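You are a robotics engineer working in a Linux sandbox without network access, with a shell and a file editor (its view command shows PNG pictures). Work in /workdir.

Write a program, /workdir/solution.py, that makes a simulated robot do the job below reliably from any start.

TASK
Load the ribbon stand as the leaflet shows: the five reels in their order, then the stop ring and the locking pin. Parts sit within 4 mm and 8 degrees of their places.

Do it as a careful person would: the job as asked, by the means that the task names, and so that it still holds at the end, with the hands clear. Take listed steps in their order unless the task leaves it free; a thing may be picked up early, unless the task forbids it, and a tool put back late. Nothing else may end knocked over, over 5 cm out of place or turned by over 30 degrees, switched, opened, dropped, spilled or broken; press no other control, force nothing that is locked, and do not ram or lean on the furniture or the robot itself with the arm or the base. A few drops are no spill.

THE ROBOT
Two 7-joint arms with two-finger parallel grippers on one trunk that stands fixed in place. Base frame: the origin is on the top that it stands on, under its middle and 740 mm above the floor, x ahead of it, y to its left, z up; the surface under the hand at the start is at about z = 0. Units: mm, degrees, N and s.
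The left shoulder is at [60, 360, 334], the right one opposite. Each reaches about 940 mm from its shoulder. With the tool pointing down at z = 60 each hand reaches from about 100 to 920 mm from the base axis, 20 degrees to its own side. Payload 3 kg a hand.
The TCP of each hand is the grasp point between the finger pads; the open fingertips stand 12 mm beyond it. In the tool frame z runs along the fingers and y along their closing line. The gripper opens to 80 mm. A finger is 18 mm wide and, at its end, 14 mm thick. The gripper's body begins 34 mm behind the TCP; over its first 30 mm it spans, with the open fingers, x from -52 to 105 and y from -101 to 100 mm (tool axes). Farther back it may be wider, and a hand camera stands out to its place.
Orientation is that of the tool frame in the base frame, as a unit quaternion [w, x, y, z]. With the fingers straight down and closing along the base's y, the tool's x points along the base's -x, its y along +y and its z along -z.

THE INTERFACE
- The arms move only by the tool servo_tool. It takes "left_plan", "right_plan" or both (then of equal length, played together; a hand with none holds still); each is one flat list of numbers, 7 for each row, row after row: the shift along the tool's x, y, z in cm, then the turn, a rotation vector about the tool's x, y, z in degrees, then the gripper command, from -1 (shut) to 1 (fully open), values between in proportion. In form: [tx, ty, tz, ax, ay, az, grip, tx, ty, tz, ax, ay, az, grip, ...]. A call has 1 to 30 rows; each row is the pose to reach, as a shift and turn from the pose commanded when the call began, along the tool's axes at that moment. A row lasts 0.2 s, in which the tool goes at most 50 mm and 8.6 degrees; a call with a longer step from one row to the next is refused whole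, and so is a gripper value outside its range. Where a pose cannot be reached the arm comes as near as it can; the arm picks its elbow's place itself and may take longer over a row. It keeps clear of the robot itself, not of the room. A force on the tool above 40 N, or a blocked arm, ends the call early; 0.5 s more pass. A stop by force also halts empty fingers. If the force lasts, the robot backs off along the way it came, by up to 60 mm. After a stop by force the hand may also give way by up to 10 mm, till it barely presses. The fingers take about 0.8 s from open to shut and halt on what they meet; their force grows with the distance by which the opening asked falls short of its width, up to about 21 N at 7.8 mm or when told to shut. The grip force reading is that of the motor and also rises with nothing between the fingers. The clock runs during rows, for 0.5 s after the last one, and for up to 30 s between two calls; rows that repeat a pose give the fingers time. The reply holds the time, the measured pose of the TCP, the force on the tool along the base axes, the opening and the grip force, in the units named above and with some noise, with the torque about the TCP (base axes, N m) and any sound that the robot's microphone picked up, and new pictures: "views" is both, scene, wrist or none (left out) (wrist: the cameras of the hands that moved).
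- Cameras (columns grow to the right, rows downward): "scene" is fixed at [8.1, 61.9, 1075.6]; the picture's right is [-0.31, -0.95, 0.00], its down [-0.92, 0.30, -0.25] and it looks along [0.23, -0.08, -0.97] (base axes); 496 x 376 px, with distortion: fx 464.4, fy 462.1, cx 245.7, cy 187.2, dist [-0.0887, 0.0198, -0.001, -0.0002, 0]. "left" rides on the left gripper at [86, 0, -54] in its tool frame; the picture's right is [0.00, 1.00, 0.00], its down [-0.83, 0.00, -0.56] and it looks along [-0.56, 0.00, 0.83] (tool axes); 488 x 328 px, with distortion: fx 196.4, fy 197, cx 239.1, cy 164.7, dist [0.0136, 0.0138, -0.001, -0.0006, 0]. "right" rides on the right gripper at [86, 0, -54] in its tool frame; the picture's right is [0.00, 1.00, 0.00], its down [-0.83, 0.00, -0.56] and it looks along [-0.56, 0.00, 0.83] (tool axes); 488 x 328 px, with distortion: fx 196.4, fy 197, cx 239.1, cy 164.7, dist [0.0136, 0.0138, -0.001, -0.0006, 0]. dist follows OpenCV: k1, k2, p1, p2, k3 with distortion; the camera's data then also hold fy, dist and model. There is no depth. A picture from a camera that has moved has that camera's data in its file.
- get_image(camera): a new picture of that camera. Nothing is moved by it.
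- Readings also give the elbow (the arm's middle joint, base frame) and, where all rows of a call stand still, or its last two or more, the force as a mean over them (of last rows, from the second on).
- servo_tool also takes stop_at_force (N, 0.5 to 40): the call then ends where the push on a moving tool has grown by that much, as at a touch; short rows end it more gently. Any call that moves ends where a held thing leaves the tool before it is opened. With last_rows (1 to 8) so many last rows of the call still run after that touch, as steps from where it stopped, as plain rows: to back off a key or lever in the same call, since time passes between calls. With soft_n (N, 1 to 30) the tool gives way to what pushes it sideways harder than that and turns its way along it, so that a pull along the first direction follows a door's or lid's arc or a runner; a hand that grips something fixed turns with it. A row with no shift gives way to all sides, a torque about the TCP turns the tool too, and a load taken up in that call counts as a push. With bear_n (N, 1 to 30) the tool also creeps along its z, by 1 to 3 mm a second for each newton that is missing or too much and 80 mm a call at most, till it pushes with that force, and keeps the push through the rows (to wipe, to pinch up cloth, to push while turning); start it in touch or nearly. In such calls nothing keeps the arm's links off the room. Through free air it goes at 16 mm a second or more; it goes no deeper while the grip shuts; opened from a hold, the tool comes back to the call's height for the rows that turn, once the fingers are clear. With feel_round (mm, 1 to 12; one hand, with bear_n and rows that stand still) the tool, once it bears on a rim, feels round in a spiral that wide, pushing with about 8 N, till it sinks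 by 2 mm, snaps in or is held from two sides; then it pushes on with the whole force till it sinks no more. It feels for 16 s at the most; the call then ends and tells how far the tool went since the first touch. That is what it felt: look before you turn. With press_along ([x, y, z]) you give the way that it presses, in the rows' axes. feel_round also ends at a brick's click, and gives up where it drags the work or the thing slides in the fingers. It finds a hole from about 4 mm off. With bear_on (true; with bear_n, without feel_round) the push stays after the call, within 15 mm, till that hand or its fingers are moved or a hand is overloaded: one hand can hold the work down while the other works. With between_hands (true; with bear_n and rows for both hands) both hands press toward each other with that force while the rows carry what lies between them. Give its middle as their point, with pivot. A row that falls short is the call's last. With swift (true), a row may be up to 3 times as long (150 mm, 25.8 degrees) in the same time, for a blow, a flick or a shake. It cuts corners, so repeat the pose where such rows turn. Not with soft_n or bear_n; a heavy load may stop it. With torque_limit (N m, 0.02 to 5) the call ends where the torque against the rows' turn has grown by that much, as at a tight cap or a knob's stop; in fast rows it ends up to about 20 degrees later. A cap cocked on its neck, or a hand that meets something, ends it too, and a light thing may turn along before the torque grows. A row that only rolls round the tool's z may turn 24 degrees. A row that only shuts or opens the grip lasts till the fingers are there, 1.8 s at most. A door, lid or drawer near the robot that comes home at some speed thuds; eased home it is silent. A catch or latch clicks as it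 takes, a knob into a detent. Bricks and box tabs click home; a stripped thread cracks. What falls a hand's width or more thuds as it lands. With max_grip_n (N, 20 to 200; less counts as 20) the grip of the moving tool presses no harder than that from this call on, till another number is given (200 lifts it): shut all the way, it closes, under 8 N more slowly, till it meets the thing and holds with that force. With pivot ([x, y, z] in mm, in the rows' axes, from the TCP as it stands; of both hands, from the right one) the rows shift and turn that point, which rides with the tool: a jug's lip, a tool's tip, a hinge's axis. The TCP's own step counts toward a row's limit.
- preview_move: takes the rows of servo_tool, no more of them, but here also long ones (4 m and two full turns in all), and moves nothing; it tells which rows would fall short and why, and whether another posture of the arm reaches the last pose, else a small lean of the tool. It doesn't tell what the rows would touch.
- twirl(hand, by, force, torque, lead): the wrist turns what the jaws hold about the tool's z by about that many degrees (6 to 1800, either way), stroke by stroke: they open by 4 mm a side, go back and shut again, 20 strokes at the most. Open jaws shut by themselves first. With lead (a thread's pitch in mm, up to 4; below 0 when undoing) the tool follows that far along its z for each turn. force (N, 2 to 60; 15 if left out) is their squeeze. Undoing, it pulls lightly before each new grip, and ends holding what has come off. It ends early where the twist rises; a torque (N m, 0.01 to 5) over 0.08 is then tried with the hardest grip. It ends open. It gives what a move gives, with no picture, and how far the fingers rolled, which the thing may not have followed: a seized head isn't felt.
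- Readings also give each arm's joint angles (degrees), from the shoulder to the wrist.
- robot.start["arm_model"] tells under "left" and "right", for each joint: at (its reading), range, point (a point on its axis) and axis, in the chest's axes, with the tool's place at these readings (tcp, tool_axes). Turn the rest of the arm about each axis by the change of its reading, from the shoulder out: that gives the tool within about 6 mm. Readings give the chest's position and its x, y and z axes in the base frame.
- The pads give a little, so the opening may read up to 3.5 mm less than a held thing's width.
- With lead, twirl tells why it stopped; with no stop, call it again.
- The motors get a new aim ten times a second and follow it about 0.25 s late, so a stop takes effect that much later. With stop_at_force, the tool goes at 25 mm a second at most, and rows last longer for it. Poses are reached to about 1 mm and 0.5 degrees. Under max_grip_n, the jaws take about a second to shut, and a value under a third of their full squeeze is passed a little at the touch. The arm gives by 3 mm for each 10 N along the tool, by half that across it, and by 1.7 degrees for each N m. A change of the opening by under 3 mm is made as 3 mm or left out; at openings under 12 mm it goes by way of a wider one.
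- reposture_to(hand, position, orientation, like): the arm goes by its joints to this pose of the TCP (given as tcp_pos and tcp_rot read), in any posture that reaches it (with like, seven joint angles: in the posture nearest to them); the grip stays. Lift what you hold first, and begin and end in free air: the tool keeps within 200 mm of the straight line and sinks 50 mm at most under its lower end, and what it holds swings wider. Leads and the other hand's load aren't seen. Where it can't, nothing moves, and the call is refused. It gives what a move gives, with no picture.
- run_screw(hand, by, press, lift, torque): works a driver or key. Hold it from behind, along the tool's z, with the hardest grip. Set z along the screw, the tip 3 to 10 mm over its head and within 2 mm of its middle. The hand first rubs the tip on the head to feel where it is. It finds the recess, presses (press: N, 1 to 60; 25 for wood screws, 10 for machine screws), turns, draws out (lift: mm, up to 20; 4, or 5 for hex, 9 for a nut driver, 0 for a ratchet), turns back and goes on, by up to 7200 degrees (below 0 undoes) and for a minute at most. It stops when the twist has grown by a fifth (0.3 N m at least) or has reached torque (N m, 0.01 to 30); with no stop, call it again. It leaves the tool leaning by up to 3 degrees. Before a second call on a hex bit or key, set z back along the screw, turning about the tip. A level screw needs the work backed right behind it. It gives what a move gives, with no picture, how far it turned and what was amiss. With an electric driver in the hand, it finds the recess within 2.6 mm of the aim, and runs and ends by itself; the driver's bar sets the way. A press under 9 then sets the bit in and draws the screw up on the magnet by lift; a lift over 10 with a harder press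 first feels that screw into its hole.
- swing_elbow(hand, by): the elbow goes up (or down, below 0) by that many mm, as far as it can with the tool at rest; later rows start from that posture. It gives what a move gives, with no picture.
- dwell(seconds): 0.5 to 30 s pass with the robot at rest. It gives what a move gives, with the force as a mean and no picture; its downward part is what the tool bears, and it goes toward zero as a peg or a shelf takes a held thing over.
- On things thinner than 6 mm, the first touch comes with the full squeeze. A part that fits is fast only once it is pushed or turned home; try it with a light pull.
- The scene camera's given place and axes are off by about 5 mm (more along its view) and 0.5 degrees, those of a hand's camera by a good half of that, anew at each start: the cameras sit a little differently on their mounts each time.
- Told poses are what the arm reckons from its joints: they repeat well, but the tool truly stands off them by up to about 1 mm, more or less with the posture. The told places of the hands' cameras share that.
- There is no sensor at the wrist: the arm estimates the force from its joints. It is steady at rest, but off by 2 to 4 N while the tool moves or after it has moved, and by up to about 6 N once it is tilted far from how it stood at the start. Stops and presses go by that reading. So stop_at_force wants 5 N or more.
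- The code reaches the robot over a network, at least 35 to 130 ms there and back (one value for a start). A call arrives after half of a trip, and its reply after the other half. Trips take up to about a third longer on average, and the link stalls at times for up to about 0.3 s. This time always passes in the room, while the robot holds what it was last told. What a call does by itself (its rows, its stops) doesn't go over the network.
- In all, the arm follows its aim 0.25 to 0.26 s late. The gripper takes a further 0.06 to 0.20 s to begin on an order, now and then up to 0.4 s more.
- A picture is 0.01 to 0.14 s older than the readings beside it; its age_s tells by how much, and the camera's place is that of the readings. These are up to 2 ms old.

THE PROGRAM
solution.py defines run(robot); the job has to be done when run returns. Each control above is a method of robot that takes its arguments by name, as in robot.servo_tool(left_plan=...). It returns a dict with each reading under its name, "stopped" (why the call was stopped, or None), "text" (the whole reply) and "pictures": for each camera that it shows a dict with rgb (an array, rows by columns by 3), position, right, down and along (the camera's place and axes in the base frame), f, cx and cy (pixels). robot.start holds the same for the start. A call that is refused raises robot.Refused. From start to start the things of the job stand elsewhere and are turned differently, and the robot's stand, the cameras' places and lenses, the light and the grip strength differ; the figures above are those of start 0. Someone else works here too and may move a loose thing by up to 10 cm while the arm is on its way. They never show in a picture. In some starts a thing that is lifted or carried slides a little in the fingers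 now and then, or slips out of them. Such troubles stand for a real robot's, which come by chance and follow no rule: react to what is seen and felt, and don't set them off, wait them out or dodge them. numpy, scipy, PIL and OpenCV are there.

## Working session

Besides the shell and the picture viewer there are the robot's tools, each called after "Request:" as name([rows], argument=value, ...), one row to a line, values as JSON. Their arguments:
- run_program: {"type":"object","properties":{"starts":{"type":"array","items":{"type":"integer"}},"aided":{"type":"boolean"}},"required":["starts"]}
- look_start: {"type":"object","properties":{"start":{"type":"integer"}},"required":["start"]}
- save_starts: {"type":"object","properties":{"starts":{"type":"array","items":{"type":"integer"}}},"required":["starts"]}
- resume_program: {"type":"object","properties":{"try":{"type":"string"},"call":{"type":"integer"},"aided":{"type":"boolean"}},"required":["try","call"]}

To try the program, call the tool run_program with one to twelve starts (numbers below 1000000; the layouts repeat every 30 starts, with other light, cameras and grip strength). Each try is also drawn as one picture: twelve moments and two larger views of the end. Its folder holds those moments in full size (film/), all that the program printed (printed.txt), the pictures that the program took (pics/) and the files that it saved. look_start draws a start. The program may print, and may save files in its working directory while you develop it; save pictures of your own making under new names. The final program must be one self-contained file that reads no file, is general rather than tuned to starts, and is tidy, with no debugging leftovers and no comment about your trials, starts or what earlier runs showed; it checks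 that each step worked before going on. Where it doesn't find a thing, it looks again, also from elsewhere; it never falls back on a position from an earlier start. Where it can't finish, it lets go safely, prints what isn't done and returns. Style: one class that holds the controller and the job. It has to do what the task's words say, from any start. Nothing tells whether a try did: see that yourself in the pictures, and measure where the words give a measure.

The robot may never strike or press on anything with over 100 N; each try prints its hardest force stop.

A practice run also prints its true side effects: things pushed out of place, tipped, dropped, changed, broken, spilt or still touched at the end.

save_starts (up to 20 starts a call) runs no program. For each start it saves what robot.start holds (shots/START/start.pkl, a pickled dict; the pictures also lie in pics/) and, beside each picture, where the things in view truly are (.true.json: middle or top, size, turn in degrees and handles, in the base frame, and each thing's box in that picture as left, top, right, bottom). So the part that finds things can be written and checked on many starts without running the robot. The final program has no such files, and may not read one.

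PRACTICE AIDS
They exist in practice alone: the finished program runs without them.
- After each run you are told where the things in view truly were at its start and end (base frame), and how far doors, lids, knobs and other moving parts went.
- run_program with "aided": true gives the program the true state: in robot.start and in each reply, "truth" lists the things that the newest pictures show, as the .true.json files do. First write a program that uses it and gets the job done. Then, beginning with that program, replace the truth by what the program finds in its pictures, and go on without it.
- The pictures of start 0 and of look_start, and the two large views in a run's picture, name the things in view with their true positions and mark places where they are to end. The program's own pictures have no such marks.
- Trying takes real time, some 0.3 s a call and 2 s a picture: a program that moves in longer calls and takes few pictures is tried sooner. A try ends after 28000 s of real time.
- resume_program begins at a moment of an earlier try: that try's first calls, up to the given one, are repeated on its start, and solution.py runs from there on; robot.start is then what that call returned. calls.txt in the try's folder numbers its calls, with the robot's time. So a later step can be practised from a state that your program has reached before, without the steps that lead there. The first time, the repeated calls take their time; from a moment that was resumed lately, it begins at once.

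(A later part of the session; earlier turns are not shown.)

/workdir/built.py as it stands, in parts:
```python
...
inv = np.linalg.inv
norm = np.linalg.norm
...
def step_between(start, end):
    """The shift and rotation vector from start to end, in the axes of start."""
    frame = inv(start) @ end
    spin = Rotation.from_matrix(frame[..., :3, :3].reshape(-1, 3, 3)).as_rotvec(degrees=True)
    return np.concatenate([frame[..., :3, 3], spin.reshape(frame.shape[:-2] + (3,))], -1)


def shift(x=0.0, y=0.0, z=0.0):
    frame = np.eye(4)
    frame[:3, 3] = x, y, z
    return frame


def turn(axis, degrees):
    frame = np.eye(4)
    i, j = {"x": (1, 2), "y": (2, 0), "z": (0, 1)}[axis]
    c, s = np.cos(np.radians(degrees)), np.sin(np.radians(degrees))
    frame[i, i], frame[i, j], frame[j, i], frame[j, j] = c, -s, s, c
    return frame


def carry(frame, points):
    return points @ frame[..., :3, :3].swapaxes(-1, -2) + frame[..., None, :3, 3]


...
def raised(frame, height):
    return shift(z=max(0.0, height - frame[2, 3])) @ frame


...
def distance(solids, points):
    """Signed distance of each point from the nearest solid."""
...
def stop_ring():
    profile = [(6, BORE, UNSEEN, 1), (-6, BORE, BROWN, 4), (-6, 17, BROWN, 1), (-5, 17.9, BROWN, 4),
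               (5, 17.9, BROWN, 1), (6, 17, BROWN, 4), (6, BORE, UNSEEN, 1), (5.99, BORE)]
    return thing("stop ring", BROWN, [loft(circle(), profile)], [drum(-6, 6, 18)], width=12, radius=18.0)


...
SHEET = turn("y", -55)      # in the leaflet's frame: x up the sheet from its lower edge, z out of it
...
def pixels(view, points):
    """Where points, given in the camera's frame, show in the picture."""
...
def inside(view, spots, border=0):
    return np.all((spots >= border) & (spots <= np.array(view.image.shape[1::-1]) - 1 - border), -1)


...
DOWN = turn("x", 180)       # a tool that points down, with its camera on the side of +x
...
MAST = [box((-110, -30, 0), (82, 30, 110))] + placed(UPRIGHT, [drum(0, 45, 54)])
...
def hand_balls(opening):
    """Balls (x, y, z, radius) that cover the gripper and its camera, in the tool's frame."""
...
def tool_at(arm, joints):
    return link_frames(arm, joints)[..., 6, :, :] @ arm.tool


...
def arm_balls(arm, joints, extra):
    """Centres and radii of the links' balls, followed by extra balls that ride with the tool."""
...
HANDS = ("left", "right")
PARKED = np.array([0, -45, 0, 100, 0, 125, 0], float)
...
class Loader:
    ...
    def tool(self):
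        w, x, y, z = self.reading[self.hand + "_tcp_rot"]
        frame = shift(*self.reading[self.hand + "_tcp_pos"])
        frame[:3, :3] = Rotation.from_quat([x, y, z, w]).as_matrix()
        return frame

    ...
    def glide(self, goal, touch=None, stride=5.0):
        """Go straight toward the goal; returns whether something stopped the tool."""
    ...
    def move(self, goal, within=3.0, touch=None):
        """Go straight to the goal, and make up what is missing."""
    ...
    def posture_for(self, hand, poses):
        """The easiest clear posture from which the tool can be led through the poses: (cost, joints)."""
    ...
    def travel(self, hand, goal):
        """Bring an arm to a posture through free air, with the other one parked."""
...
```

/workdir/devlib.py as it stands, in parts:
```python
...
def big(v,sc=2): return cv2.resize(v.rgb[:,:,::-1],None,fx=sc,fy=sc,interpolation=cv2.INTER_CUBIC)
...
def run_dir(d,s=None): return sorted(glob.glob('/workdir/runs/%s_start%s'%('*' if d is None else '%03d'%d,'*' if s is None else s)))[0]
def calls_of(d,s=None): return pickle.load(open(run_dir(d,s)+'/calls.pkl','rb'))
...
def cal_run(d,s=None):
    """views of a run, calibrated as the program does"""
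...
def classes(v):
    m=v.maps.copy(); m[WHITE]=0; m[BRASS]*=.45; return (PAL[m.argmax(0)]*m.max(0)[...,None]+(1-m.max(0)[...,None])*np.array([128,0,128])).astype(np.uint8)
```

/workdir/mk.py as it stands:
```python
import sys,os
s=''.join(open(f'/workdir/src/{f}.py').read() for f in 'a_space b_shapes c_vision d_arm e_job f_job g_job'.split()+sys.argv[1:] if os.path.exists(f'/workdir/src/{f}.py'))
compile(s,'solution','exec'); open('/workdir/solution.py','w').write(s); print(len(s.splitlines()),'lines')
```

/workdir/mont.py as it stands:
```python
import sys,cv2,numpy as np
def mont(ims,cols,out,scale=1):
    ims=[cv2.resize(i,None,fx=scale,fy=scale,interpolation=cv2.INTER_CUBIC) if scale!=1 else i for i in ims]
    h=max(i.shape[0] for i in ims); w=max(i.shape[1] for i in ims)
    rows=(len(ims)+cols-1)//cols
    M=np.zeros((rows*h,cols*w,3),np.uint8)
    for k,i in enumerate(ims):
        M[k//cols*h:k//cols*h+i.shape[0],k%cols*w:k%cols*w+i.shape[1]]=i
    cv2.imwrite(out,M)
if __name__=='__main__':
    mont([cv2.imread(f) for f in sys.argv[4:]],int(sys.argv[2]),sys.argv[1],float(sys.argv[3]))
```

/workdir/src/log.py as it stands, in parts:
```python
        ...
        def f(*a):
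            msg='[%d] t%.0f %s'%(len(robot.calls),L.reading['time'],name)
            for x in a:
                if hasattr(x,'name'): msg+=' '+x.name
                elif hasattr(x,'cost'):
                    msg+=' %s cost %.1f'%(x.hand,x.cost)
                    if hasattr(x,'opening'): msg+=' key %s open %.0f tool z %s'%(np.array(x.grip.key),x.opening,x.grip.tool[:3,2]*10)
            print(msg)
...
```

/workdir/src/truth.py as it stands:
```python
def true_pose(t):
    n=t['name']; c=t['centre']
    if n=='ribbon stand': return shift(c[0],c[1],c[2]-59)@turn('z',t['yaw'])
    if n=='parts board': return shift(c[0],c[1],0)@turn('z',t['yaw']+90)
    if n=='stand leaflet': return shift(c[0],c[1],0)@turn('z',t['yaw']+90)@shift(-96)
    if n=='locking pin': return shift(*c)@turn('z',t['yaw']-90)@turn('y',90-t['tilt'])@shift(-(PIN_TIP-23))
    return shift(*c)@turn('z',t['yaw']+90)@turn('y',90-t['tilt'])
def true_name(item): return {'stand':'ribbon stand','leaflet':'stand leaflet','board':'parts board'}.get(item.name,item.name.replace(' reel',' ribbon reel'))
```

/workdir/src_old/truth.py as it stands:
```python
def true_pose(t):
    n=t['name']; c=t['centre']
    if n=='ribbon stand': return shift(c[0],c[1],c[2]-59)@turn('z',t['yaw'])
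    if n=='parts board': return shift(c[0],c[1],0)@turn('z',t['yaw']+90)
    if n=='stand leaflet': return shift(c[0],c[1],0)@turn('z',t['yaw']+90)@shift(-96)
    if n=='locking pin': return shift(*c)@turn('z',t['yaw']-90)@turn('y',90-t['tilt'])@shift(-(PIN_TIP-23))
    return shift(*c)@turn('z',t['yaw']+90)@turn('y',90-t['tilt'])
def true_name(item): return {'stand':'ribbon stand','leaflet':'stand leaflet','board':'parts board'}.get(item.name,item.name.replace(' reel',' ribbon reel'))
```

```bash
cd /workdir; export OMP_NUM_THREADS=1 OPENBLAS_NUM_THREADS=1; cat > d2.py <<'E'
from devlib import *
np.set_printoptions(suppress=True,linewidth=190,precision=0)
class R: Refused=Exception
for d,s in ((16,11),(16,2),(16,0),(16,1)):
    st,C=calls_of(d,s); R.start=st; L=Loader(R); last=st; rows=[]
    print('start',s, L.arms['left'].points[1], L.arms['right'].points[1])
    for i,(n,k,r) in enumerate(C):
        if n=='get_image': continue
        h=k.get('hand') or ('left' if 'left_plan' in k else 'right'); o=HANDS[h=='left']
        bad='REF' if isinstance(r,str) else 'BODY' if 'out of reach' in r['text'] else ''
        q=np.array(k['like']) if bad=='REF' else np.array(r[h+'_joint angles'])
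        c,rad=arm_balls(L.arms[h],q,hand_balls(0)[-9:])
        gm=(distance(MAST,c)-rad); gb=(distance(L.arms[o].base,c)-rad); go=(distance(L.arms[h].base,c)-rad)[4:]
        a,g=arm_balls(L.arms[o],np.array(last[o+'_joint angles']),hand_balls(80)[-9:]); ga=(norm(c[:,None]-a,axis=-1)-g-rad[:,None])
        rows.append((min(gm[2:].min(),gb.min(),ga.min()),i+1,h,bad,'mast %.0f(%d) obase %.0f(%d) own %.0f arm %.0f%s'%(gm[2:].min(),gm[2:].argmin()+2,gb.min(),gb.argmin(),go.min(),ga.min(),tuple(map(int,np.unravel_index(ga.argmin(),ga.shape)))),q,tool_at(L.arms[h],q)[:3,3]))
        if not isinstance(r,str): last=r
    seen=set()
    for r in [r for r in rows if r[3]]+sorted([r for r in rows if not r[3]])[:6]:
        key=(r[3],tuple(np.round(r[5]/3)))
        if key not in seen: print(*r[1:])
        seen.add(key)
E
python3 d2.py
```

```text
start 11 [ 60. 360. 334.] [  60. -360.  334.]
154 left REF mast 101(4) obase 32(17) own 171 arm 54(13, 1) [ 71.  45.   4.  74.  -4.  61. -13.] [ 259. -358.  175.]
161 left BODY mast 141(4) obase 32(21) own 176 arm 62(13, 1) [  58.   53.   24.   74.  -22.   57. -185.] [ 259. -358.  110.]
169 left BODY mast 157(4) obase 37(21) own 170 arm 76(16, 1) [  56.   46.   21.   91.  -19.   35. -186.] [ 261. -345.  108.]
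182 left REF mast 63(4) obase 35(17) own 187 arm 58(13, 1) [ 78.  63.  -5.  41.   2.  88. -16.] [ 260. -369.  175.]
183 left REF mast 101(4) obase 33(17) own 170 arm 56(13, 1) [ 71.  45.   4.  75.  -4.  61. -14.] [ 260. -357.  175.]
187 left BODY mast 158(4) obase 38(21) own 171 arm 76(16, 1) [  55.   46.   21.   91.  -19.   35. -187.] [ 261. -346.  107.]
195 left  mast 137(4) obase 32(21) own 171 arm 62(21, 1) [  60.   47.   21.   74.  -17.   62. -188.] [ 259. -357.  175.]
165 left  mast 147(4) obase 33(21) own 172 arm 63(21, 1) [  57.   48.   26.   74.  -21.   63. -186.] [ 260. -357.  176.]
181 left  mast 148(4) obase 33(21) own 172 arm 63(21, 1) [  57.   48.   26.   74.  -21.   63. -186.] [ 260. -357.  176.]
194 left  mast 137(4) obase 33(21) own 171 arm 63(21, 1) [  60.   47.   21.   74.  -17.   62. -188.] [ 260. -357.  175.]
start 2 [ 60. 360. 334.] [  60. -360.  334.]
177 left REF mast 105(4) obase 38(17) own 170 arm 60(13, 1) [ 70.  44.   5.  76.  -4.  60. -11.] [ 265. -353.  175.]
272 right  mast 2(21) obase 232(23) own 142 arm 216(16, 0) [ 68.  18.   2. 158.   1.   2. -22.] [190.  -5.  25.]
273 right  mast 2(21) obase 231(21) own 141 arm 216(16, 0) [ 68.  20.   2. 157.   1.   2. -22.] [190.  -4.  20.]
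281 right  mast 2(21) obase 197(15) own 164 arm 165(16, 0) [ 76.  21.  -5. 149.  -6.  22. -14.] [190.   1.  18.]
279 right  mast 14(21) obase 196(14) own 165 arm 143(16, 0) [ 74.  12.  -3. 149.  -6.  31. -13.] [190.  14.  72.]
start 0 [ 60. 360. 334.] [  60. -360.  334.]
329 left  mast 15(23) obase 156(21) own 145 arm 189(16, 1) [  75.   21.    0.  156.   -1.    3. -111.] [157. -11.  13.]
331 left  mast 16(22) obase 157(21) own 145 arm 184(16, 1) [  74.   16.    1.  157.   -2.    7. -111.] [157. -10.  39.]
start 1 [ 60. 360. 334.] [  60. -360.  334.]
151 left REF mast 91(4) obase 44(17) own 177 arm 61(13, 1) [ 72.  53.   4.  60.  -4.  67. -10.] [ 268. -387.  175.]
162 left  mast 111(4) obase 43(21) own 192 arm 85(13, 1) [  63.   68.   20.   57.  -22.   58. -183.] [ 269. -386.   37.]
161 left  mast 113(4) obase 43(21) own 192 arm 85(13, 1) [  63.   67.   20.   58.  -22.   57. -183.] [ 268. -387.   39.]
```

```bash
cd /workdir; export OMP_NUM_THREADS=1 OPENBLAS_NUM_THREADS=1; ls -t v/*.png | head -30; cat > d3.py <<'E'
from devlib import *
V,cams,st=cal_run(16,0); W=dict(pickle.load(open(run_dir(16,0)+'/world.pkl','rb')))
P=W['leaflet']; up,ac=np.arange(322,0,-.35),np.arange(210,-210,-.35)
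pts=carry(P@SHEET,np.dstack(np.meshgrid(up,ac,[0.],indexing='ij')))
best=[]
for v in V:
    c=carry(inv(v.eye),pts[::20,::20]); uv=pixels(v,c); ok=inside(v,uv)&(c[...,2]>15)
    lo=ok[len(ok)//2:]
    best.append((lo.mean()*(lo.mean()>.6)/np.median(c[...,2])**2,v.call))
best=sorted(best)[::-1][:4]; print(best); ims=[]
for _,k in best:
    v=[v for v in V if v.call==k][0]; uv=pixels(v,carry(inv(v.eye),pts)).astype(np.float32)
    ims.append(cv2.resize(cv2.remap(v.rgb[:,:,::-1],uv,None,cv2.INTER_CUBIC),None,fx=.65,fy=.65,interpolation=cv2.INTER_AREA))
cv2.imwrite('v/a.png',np.vstack([np.hstack(ims[:2]),np.hstack(ims[2:])]))
ims=[]
for k in (353,371,390,399,408,417):
    v=[v for v in V if v.call==k][0]; ims.append(big(v,1.6))
cv2.imwrite('v/b.png',np.vstack([np.hstack(ims[i:i+2]) for i in (0,2,4)]))
E
python3 d3.py
```

```text
v/a.png
v/b.png
[(np.float64(2.729014712625862e-05), 68), (np.float64(2.5534054154916286e-05), 150), (np.float64(2.5510643748267815e-05), 79), (np.float64(2.546397105480592e-05), 115)]
```

View /workdir/v/a.png

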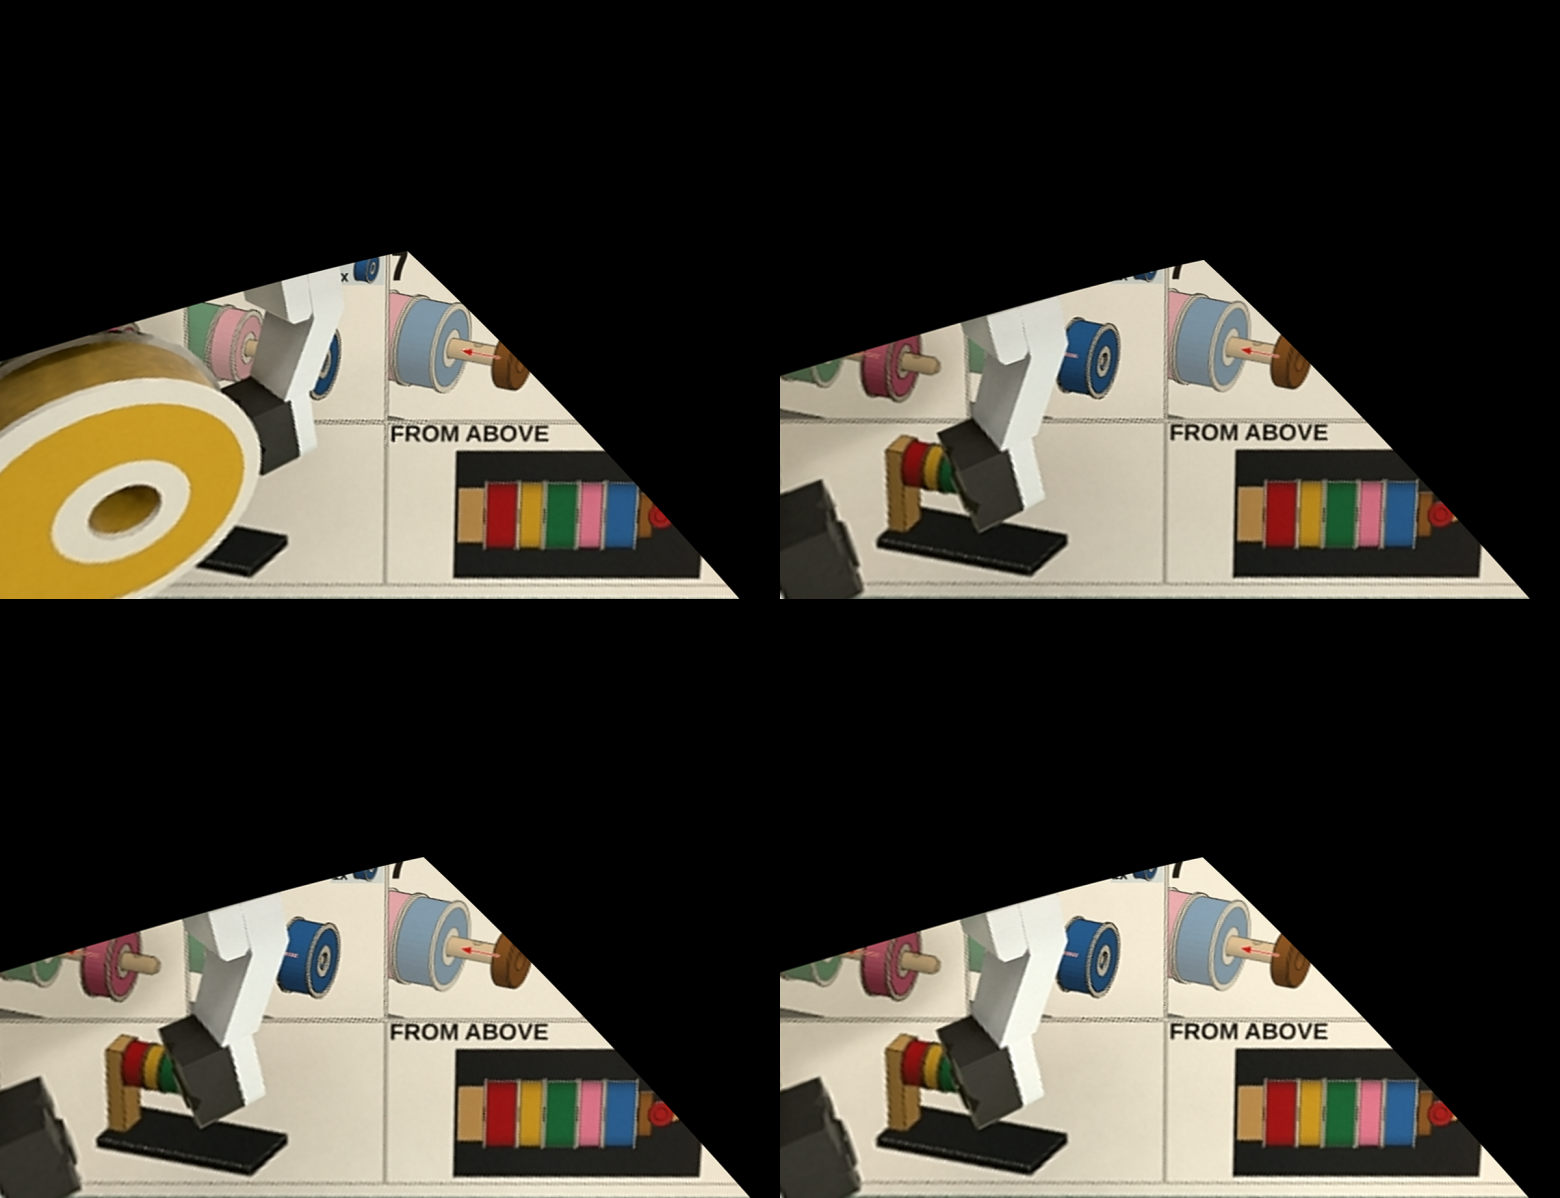

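View /workdir/v/b.png

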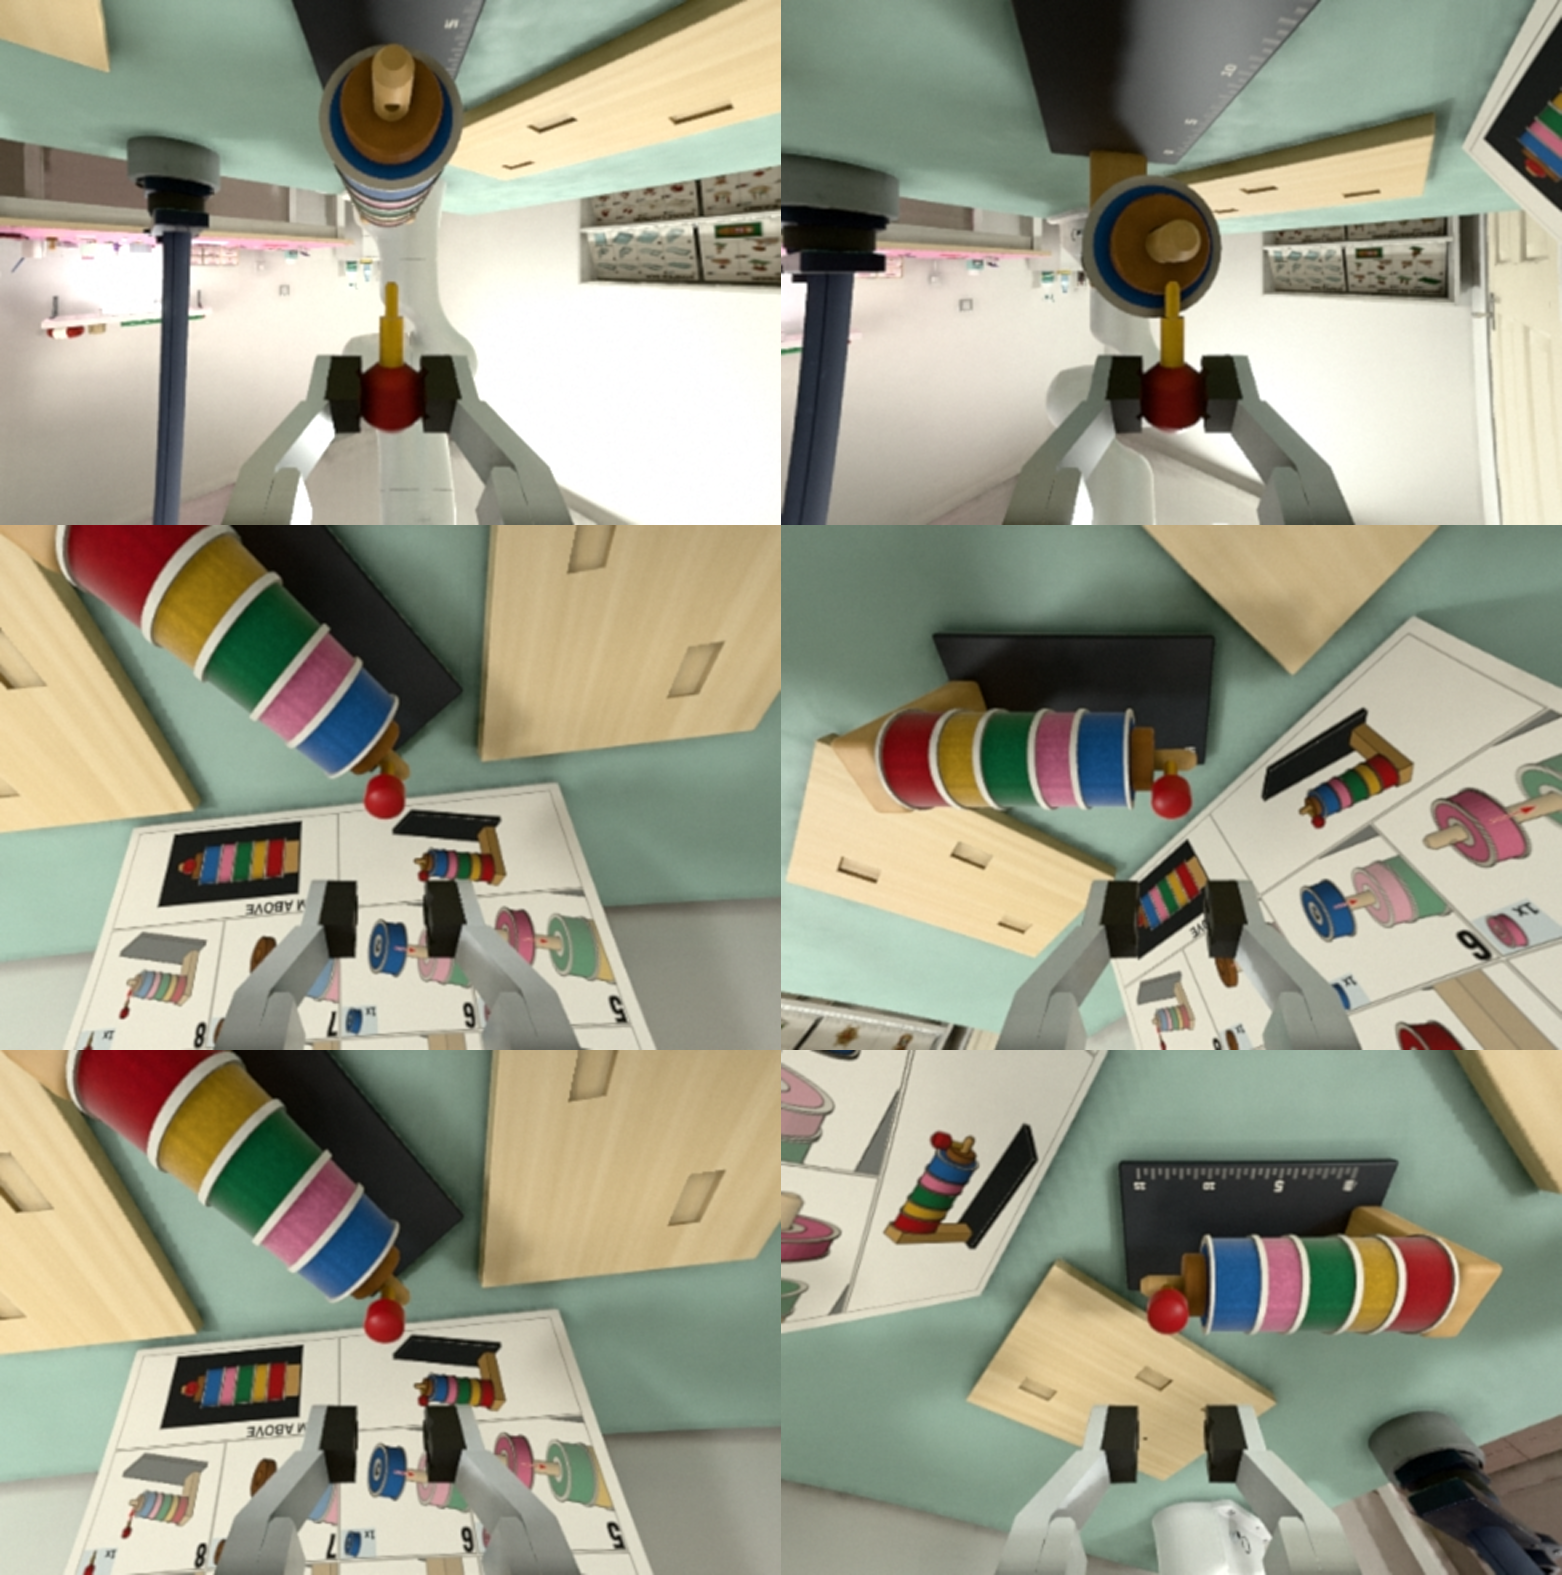

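```bash
cd /workdir; export OMP_NUM_THREADS=1 OPENBLAS_NUM_THREADS=1; cat > d3.py <<'E'
from devlib import *
ims=[]
for d,s,ks in ((16,0,(399,417)),):
  V,cams,st=cal_run(d,s); W=dict(pickle.load(open(run_dir(d,s)+'/world.pkl','rb')))
  P=W['leaflet']; up,ac=np.arange(105,0,-.2),np.arange(170,50,-.2)
  pts=carry(P@SHEET,np.dstack(np.meshgrid(up,ac,[0.],indexing='ij')))
  for k in ks:
    v=[v for v in V if v.call==k][0]; uv=pixels(v,carry(inv(v.eye),pts)).astype(np.float32)
    ims.append(cv2.remap(v.rgb[:,:,::-1],uv,None,cv2.INTER_CUBIC))
cv2.imwrite('v/a.png',np.hstack(ims))
E
python3 d3.py; python3 - <<'E'
import pickle
T=pickle.load(open('/workdir/truth30.pkl','rb'))
it=T.items() if isinstance(T,dict) else enumerate(T)
for k,v in it:
    vs=v.values() if isinstance(v,dict) else v
    for t in vs:
        if isinstance(t,dict) and t.get('name')=='locking pin': print(k,t['centre'],t.get('size'),t.get('tilt'),t.get('yaw'))
E
```

```text
0 [447.0, 275.0, 10.0] [20.0, 20.0, 46.0] 90 -90.0
1 [474.0, 230.0, 10.0] [20.0, 20.0, 46.0] 90 4.0
2 [258.0, 207.0, 28.0] [20.0, 20.0, 46.0] 0 -96.0
3 [285.0, 278.0, 10.0] [20.0, 20.0, 46.0] 90 -61.0
4 [466.0, 238.0, 10.0] [20.0, 20.0, 46.0] 90 171.0
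5 [425.0, -33.0, 10.0] [20.0, 20.0, 46.0] 90 -160.0
6 [370.0, 38.0, 10.0] [20.0, 20.0, 46.0] 90 -94.0
7 [277.0, 227.0, 10.0] [20.0, 20.0, 46.0] 90 -96.0
8 [317.0, -27.0, 10.0] [20.0, 20.0, 46.0] 90 89.0
9 [349.0, 260.0, 10.0] [20.0, 20.0, 46.0] 90 -146.0
10 [310.0, 370.0, 10.0] [20.0, 20.0, 46.0] 90 86.0
11 [269.0, 211.0, 28.0] [20.0, 20.0, 46.0] 0 -95.0
12 [264.0, 254.0, 28.0] [20.0, 20.0, 46.0] 0 -78.0
13 [423.0, 202.0, 10.0] [20.0, 20.0, 46.0] 90 80.0
14 [261.0, 406.0, 10.0] [20.0, 20.0, 46.0] 90 1.0
15 [265.0, 244.0, 28.0] [20.0, 20.0, 46.0] 0 -97.0
16 [506.0, 331.0, 10.0] [20.0, 20.0, 46.0] 90 -51.0
17 [480.0, 147.0, 8.0] [20.0, 20.0, 46.0] 78 -65.0
18 [271.0, 330.0, 10.0] [20.0, 20.0, 46.0] 90 93.0
19 [481.0, 103.0, 10.0] [20.0, 20.0, 46.0] 90 170.0
20 [494.0, 87.0, 10.0] [20.0, 20.0, 46.0] 90 -114.0
21 [489.0, 250.0, 10.0] [20.0, 20.0, 46.0] 90 180.0
22 [284.0, 30.0, 16.0] [20.0, 20.0, 46.0] 112 -30.0
23 [268.0, 212.0, 28.0] [20.0, 20.0, 46.0] 0 -93.0
24 [317.0, 397.0, 10.0] [20.0, 20.0, 46.0] 90 8.0
25 [567.0, 309.0, 10.0] [20.0, 20.0, 46.0] 90 133.0
26 [291.0, 410.0, 10.0] [20.0, 20.0, 46.0] 90 175.0
27 [508.0, 271.0, 10.0] [20.0, 20.0, 46.0] 90 130.0
28 [211.0, 142.0, 28.0] [20.0, 20.0, 46.0] 0 -100.0
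29 [266.0, 188.0, 28.0] [20.0, 20.0, 46.0] 0 -89.0
```

View /workdir/v/a.png

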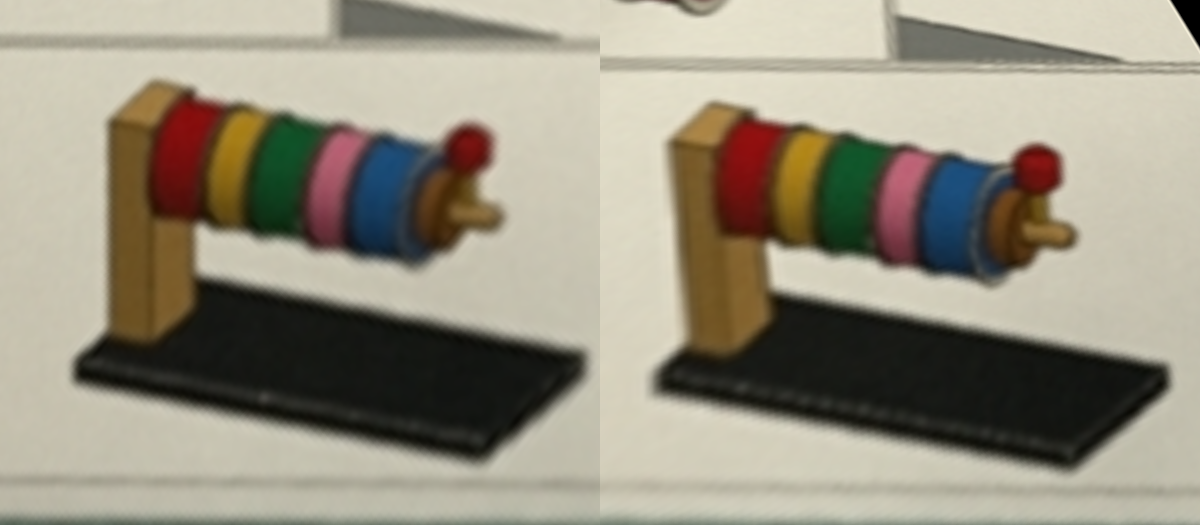

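```bash
cd /workdir; cat > src/x1.py <<'E'

np.set_printoptions(suppress=True,linewidth=200,precision=2)
def run(robot):
    L=Loader(robot); L.bounds=[]
    for L.hand in HANDS: L.move(raised(L.tool(),400))
    for L.hand in HANDS: L.travel(L.hand,PARKED)
    for hand,T in (('right',shift(420,-20,260)@turn('z',215)@turn('y',-50)@DOWN),('left',shift(400,0,260)@turn('z',180)@DOWN)):
        c,q=L.posture_for(hand,[T]); L.travel(hand,q)
        def err(g):
            e=step_between(g,L.tool()); return np.r_[g[:3,:3]@e[:3],g[:3,:3]@e[3:]]
        for k,off in enumerate((0,1.5,-1.5,3,-3,0)):
            out=[]
            for z,touch,stride in ((12,None,5),(8,8,5),(4,8,5),(0,6,1),(-12,6,1)):
                g=shift(off*.8,off*.6,z)@T
                if z==12: g=shift(0,0,0)@g
                L.glide(g,touch,stride); out.append(err(g))
            print(hand,off); print(np.array(out))
E
python3 mk.py x1
```

```text
1333 lines
```

Request:
run_program(starts=[0], aided=true)

```text
start 0: the program ran to its end; ended at 102 s after 70 calls; force stops 0; side effects: none; picture: runs/017_start0/film.png
truly, at the start (base frame, mm): ribbon stand middle [373.0, -66.0, 59.0], turned 35.0 degrees; red ribbon reel middle [445.0, -362.0, 39.0], turned -180.0 degrees; gold ribbon reel middle [335.0, 110.0, 39.0], turned 180.0 degrees; green ribbon reel middle [359.0, -273.0, 39.0], turned -180.0 degrees; pink ribbon reel middle [425.0, 200.0, 39.0], turned 180.0 degrees; blue ribbon reel middle [275.0, -364.0, 39.0], turned -180.0 degrees; stop ring middle [250.0, 110.0, 30.0], turned 180.0 degrees; locking pin middle [447.0, 275.0, 10.0], turned -90.0 degrees; stand leaflet middle [615.0, -80.0, 133.0], turned -90.0 degrees; parts board middle [359.0, -318.0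, 8.0], turned -90.0 degrees; parts board middle [340.0, 160.0, 8.0], turned -90.0 degrees
truly, at the end (base frame, mm): ribbon stand middle [373.0, -66.0, 59.0], turned 35.0 degrees; red ribbon reel middle [445.0, -362.0, 39.0], turned -180.0 degrees; gold ribbon reel middle [335.0, 110.0, 39.0], turned 180.0 degrees; green ribbon reel middle [359.0, -273.0, 39.0], turned -180.0 degrees; pink ribbon reel middle [425.0, 200.0, 39.0], turned 180.0 degrees; blue ribbon reel middle [275.0, -364.0, 39.0], turned -180.0 degrees; stop ring middle [250.0, 110.0, 30.0], turned 180.0 degrees; locking pin middle [447.0, 275.0, 10.0], turned -90.0 degrees; stand leaflet middle [615.0, -80.0, 133.0], turned -90.0 degrees; parts board middle [340.0, 160.0, 8.0], turned -90.0 degrees; parts board middle [359.0, -318.0, 8.0], turned -90.0 degrees
right 0
[[ 0.3  -0.8   0.2  -0.    0.12  0.04]
 [-0.5   0.1  -0.6  -0.17 -0.36 -0.08]
 [ 0.9  -0.4   0.1   0.37 -0.03 -0.1 ]
 [-0.2   0.2   0.6  -0.09  0.03  0.38]
 [-0.    0.5  -0.1  -0.05  0.1  -0.06]]
right 1.5
[[-0.1  -0.2  -0.4  -0.01 -0.04 -0.08]
 [-0.2  -0.2  -0.1  -0.05  0.1  -0.06]
 [ 0.   -0.1   0.3  -0.05  0.1  -0.06]
 [-0.2   0.    0.2  -0.05  0.1  -0.06]
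 [ 0.1  -0.   -0.5   0.23 -0.45 -0.09]]
right -1.5
[[ 0.9   0.3  -0.3  -0.09  0.03  0.38]
 [-0.3  -0.4   1.   -0.05  0.1  -0.06]
 [ 0.    0.9   0.   -0.05  0.1  -0.06]
 [-0.5  -0.2  -0.1  -0.05  0.1  -0.06]
 [ 0.2  -0.2  -0.6  -0.02 -0.15 -0.16]]
right 3
[[-0.   -1.    0.9   0.17 -0.25 -0.12]
 [-0.3   1.2  -1.1   0.26  0.25  0.42]
 [ 0.5  -0.2   0.8  -0.44 -0.02 -0.12]
 [-0.4  -0.1   0.1   0.06 -0.24 -0.05]
 [ 0.3  -0.2  -0.2   0.26  0.31 -0.11]]
right -3
[[-0.5   0.3   0.2   0.17 -0.31  0.41]
 [ 0.6  -0.   -0.9  -0.34  0.01 -0.16]
 [-0.3   0.1   0.2   0.15  0.17 -0.15]
 [-0.1   0.2  -0.1   0.05  0.14 -0.11]
 [ 0.2  -0.3   0.3  -0.07 -0.33 -0.13]]
right 0
[[-0.1   0.   -0.3   0.02  0.18  0.41]
 [ 0.2   0.2   1.    0.05  0.14 -0.11]
 [-0.3  -0.6  -0.4  -0.07 -0.33 -0.13]
 [ 0.2   0.2   0.3   0.15  0.17 -0.15]
 [ 0.4   0.2   0.    0.02  0.18  0.41]]
left 0
[[ 0.    0.2   0.4  -0.23  0.    0.11]
 [-0.1  -0.3  -0.3   0.34 -0.23 -0.46]
 [ 0.3   0.    0.5  -0.23  0.    0.11]
 [ 0.3   0.   -0.5  -0.    0.34  0.11]
 [ 0.2   0.3   0.2   0.23 -0.    0.23]]
left 1.5
[[-0.1  -0.2   0.6   0.11 -0.11 -0.46]
 [ 0.4   0.2  -0.7  -0.46  0.11  0.11]
 [-0.2  -0.4  -0.3   0.11 -0.11  0.11]
 [-0.3   0.3   0.    0.11 -0.11  0.11]
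 [-0.1   0.3   0.4   0.11 -0.11  0.11]]
left -1.5
[[-0.1   0.4  -0.1  -0.23  0.23 -0.34]
 [ 0.4  -0.7   0.1   0.34  0.11  0.34]
 [-0.6   0.5  -0.1  -0.23 -0.11 -0.23]
 [ 0.3  -0.1   0.1  -0.11 -0.11 -0.23]
 [ 0.3  -0.2  -0.   -0.11 -0.11  0.34]]
left 3
[[-0.5  -0.3   0.4   0.23  0.11 -0.11]
 [ 0.9   0.5  -0.3   0.34  0.11  0.  ]
 [-0.6  -0.6  -0.7  -0.23  0.34 -0.11]
 [-0.4   0.5   0.8  -0.34 -0.23  0.  ]
 [ 0.5  -0.1  -0.3   0.11 -0.34 -0.11]]
left -3
[[-0.4  -0.2  -0.4   0.34  0.11  0.34]
 [ 0.5  -0.2   0.3  -0.23  0.23 -0.11]
 [-0.3  -0.3  -0.    0.23 -0.   -0.11]
 [-0.2   0.2   0.5  -0.34 -0.34 -0.11]
 [ 0.1   0.4  -0.1  -0.23  0.34  0.46]]
left 0
[[ 0.1   0.5  -0.5   0.34  0.11 -0.11]
 [-0.   -1.    0.4   0.11 -0.46  0.  ]
 [ 0.3  -0.2  -0.2  -0.23  0.23 -0.11]
 [-0.2   0.4  -0.2   0.23  0.11  0.  ]
 [ 0.2   0.2   0.9  -0.23 -0.23 -0.11]]
```

```bash
cd /workdir; export OMP_NUM_THREADS=1 OPENBLAS_NUM_THREADS=1; cat > d3.py <<'E'
from devlib import *
rows=[]
for d,s,ks in ((16,0,(212,234)),(16,2,(234,255,282))):
  V,cams,st=cal_run(d,s); print([c.gains for c in cams.values()])
  for k in ks:
    v=[v for v in V if v.call==k][0]; rows.append(np.hstack([big(v,1),classes(v)]))
cv2.imwrite('v/a.png',np.vstack(rows))
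v=[v for v in V if v.call==282][0]; R=true_pose(v.truth['stop ring']); r=stop_ring()
c=carry(inv(v.eye)@R,r.centres[r.spots]); front=np.sum((r.areas[r.spots]@(inv(v.eye)@R)[:3,:3].T)*c,1)<0
uv=pixels(v,c[front]).round().astype(int); hsv=cv2.cvtColor(v.image,cv2.COLOR_RGB2HSV)[uv[:,1],uv[:,0]]
print(np.percentile(hsv,[10,25,50,75,90],axis=0))
E
python3 d3.py
```

```text
[array([0.9811517 , 0.98920596, 1.0310578 ], dtype=float32), array([1.0108132 , 0.98215824, 1.0075245 ], dtype=float32)]
[array([0.9556148 , 0.99466383, 1.0546428 ], dtype=float32), array([0.9914507, 0.9972063, 1.0115564], dtype=float32)]
[[31.93474865  0.67220246 67.58768921]
 [32.76507473  0.81771263 77.28158379]
 [34.77962494  0.88361573 83.98108292]
 [35.22439289  0.90305267 90.42340088]
 [38.39329796  0.92490582 93.58347702]]
```

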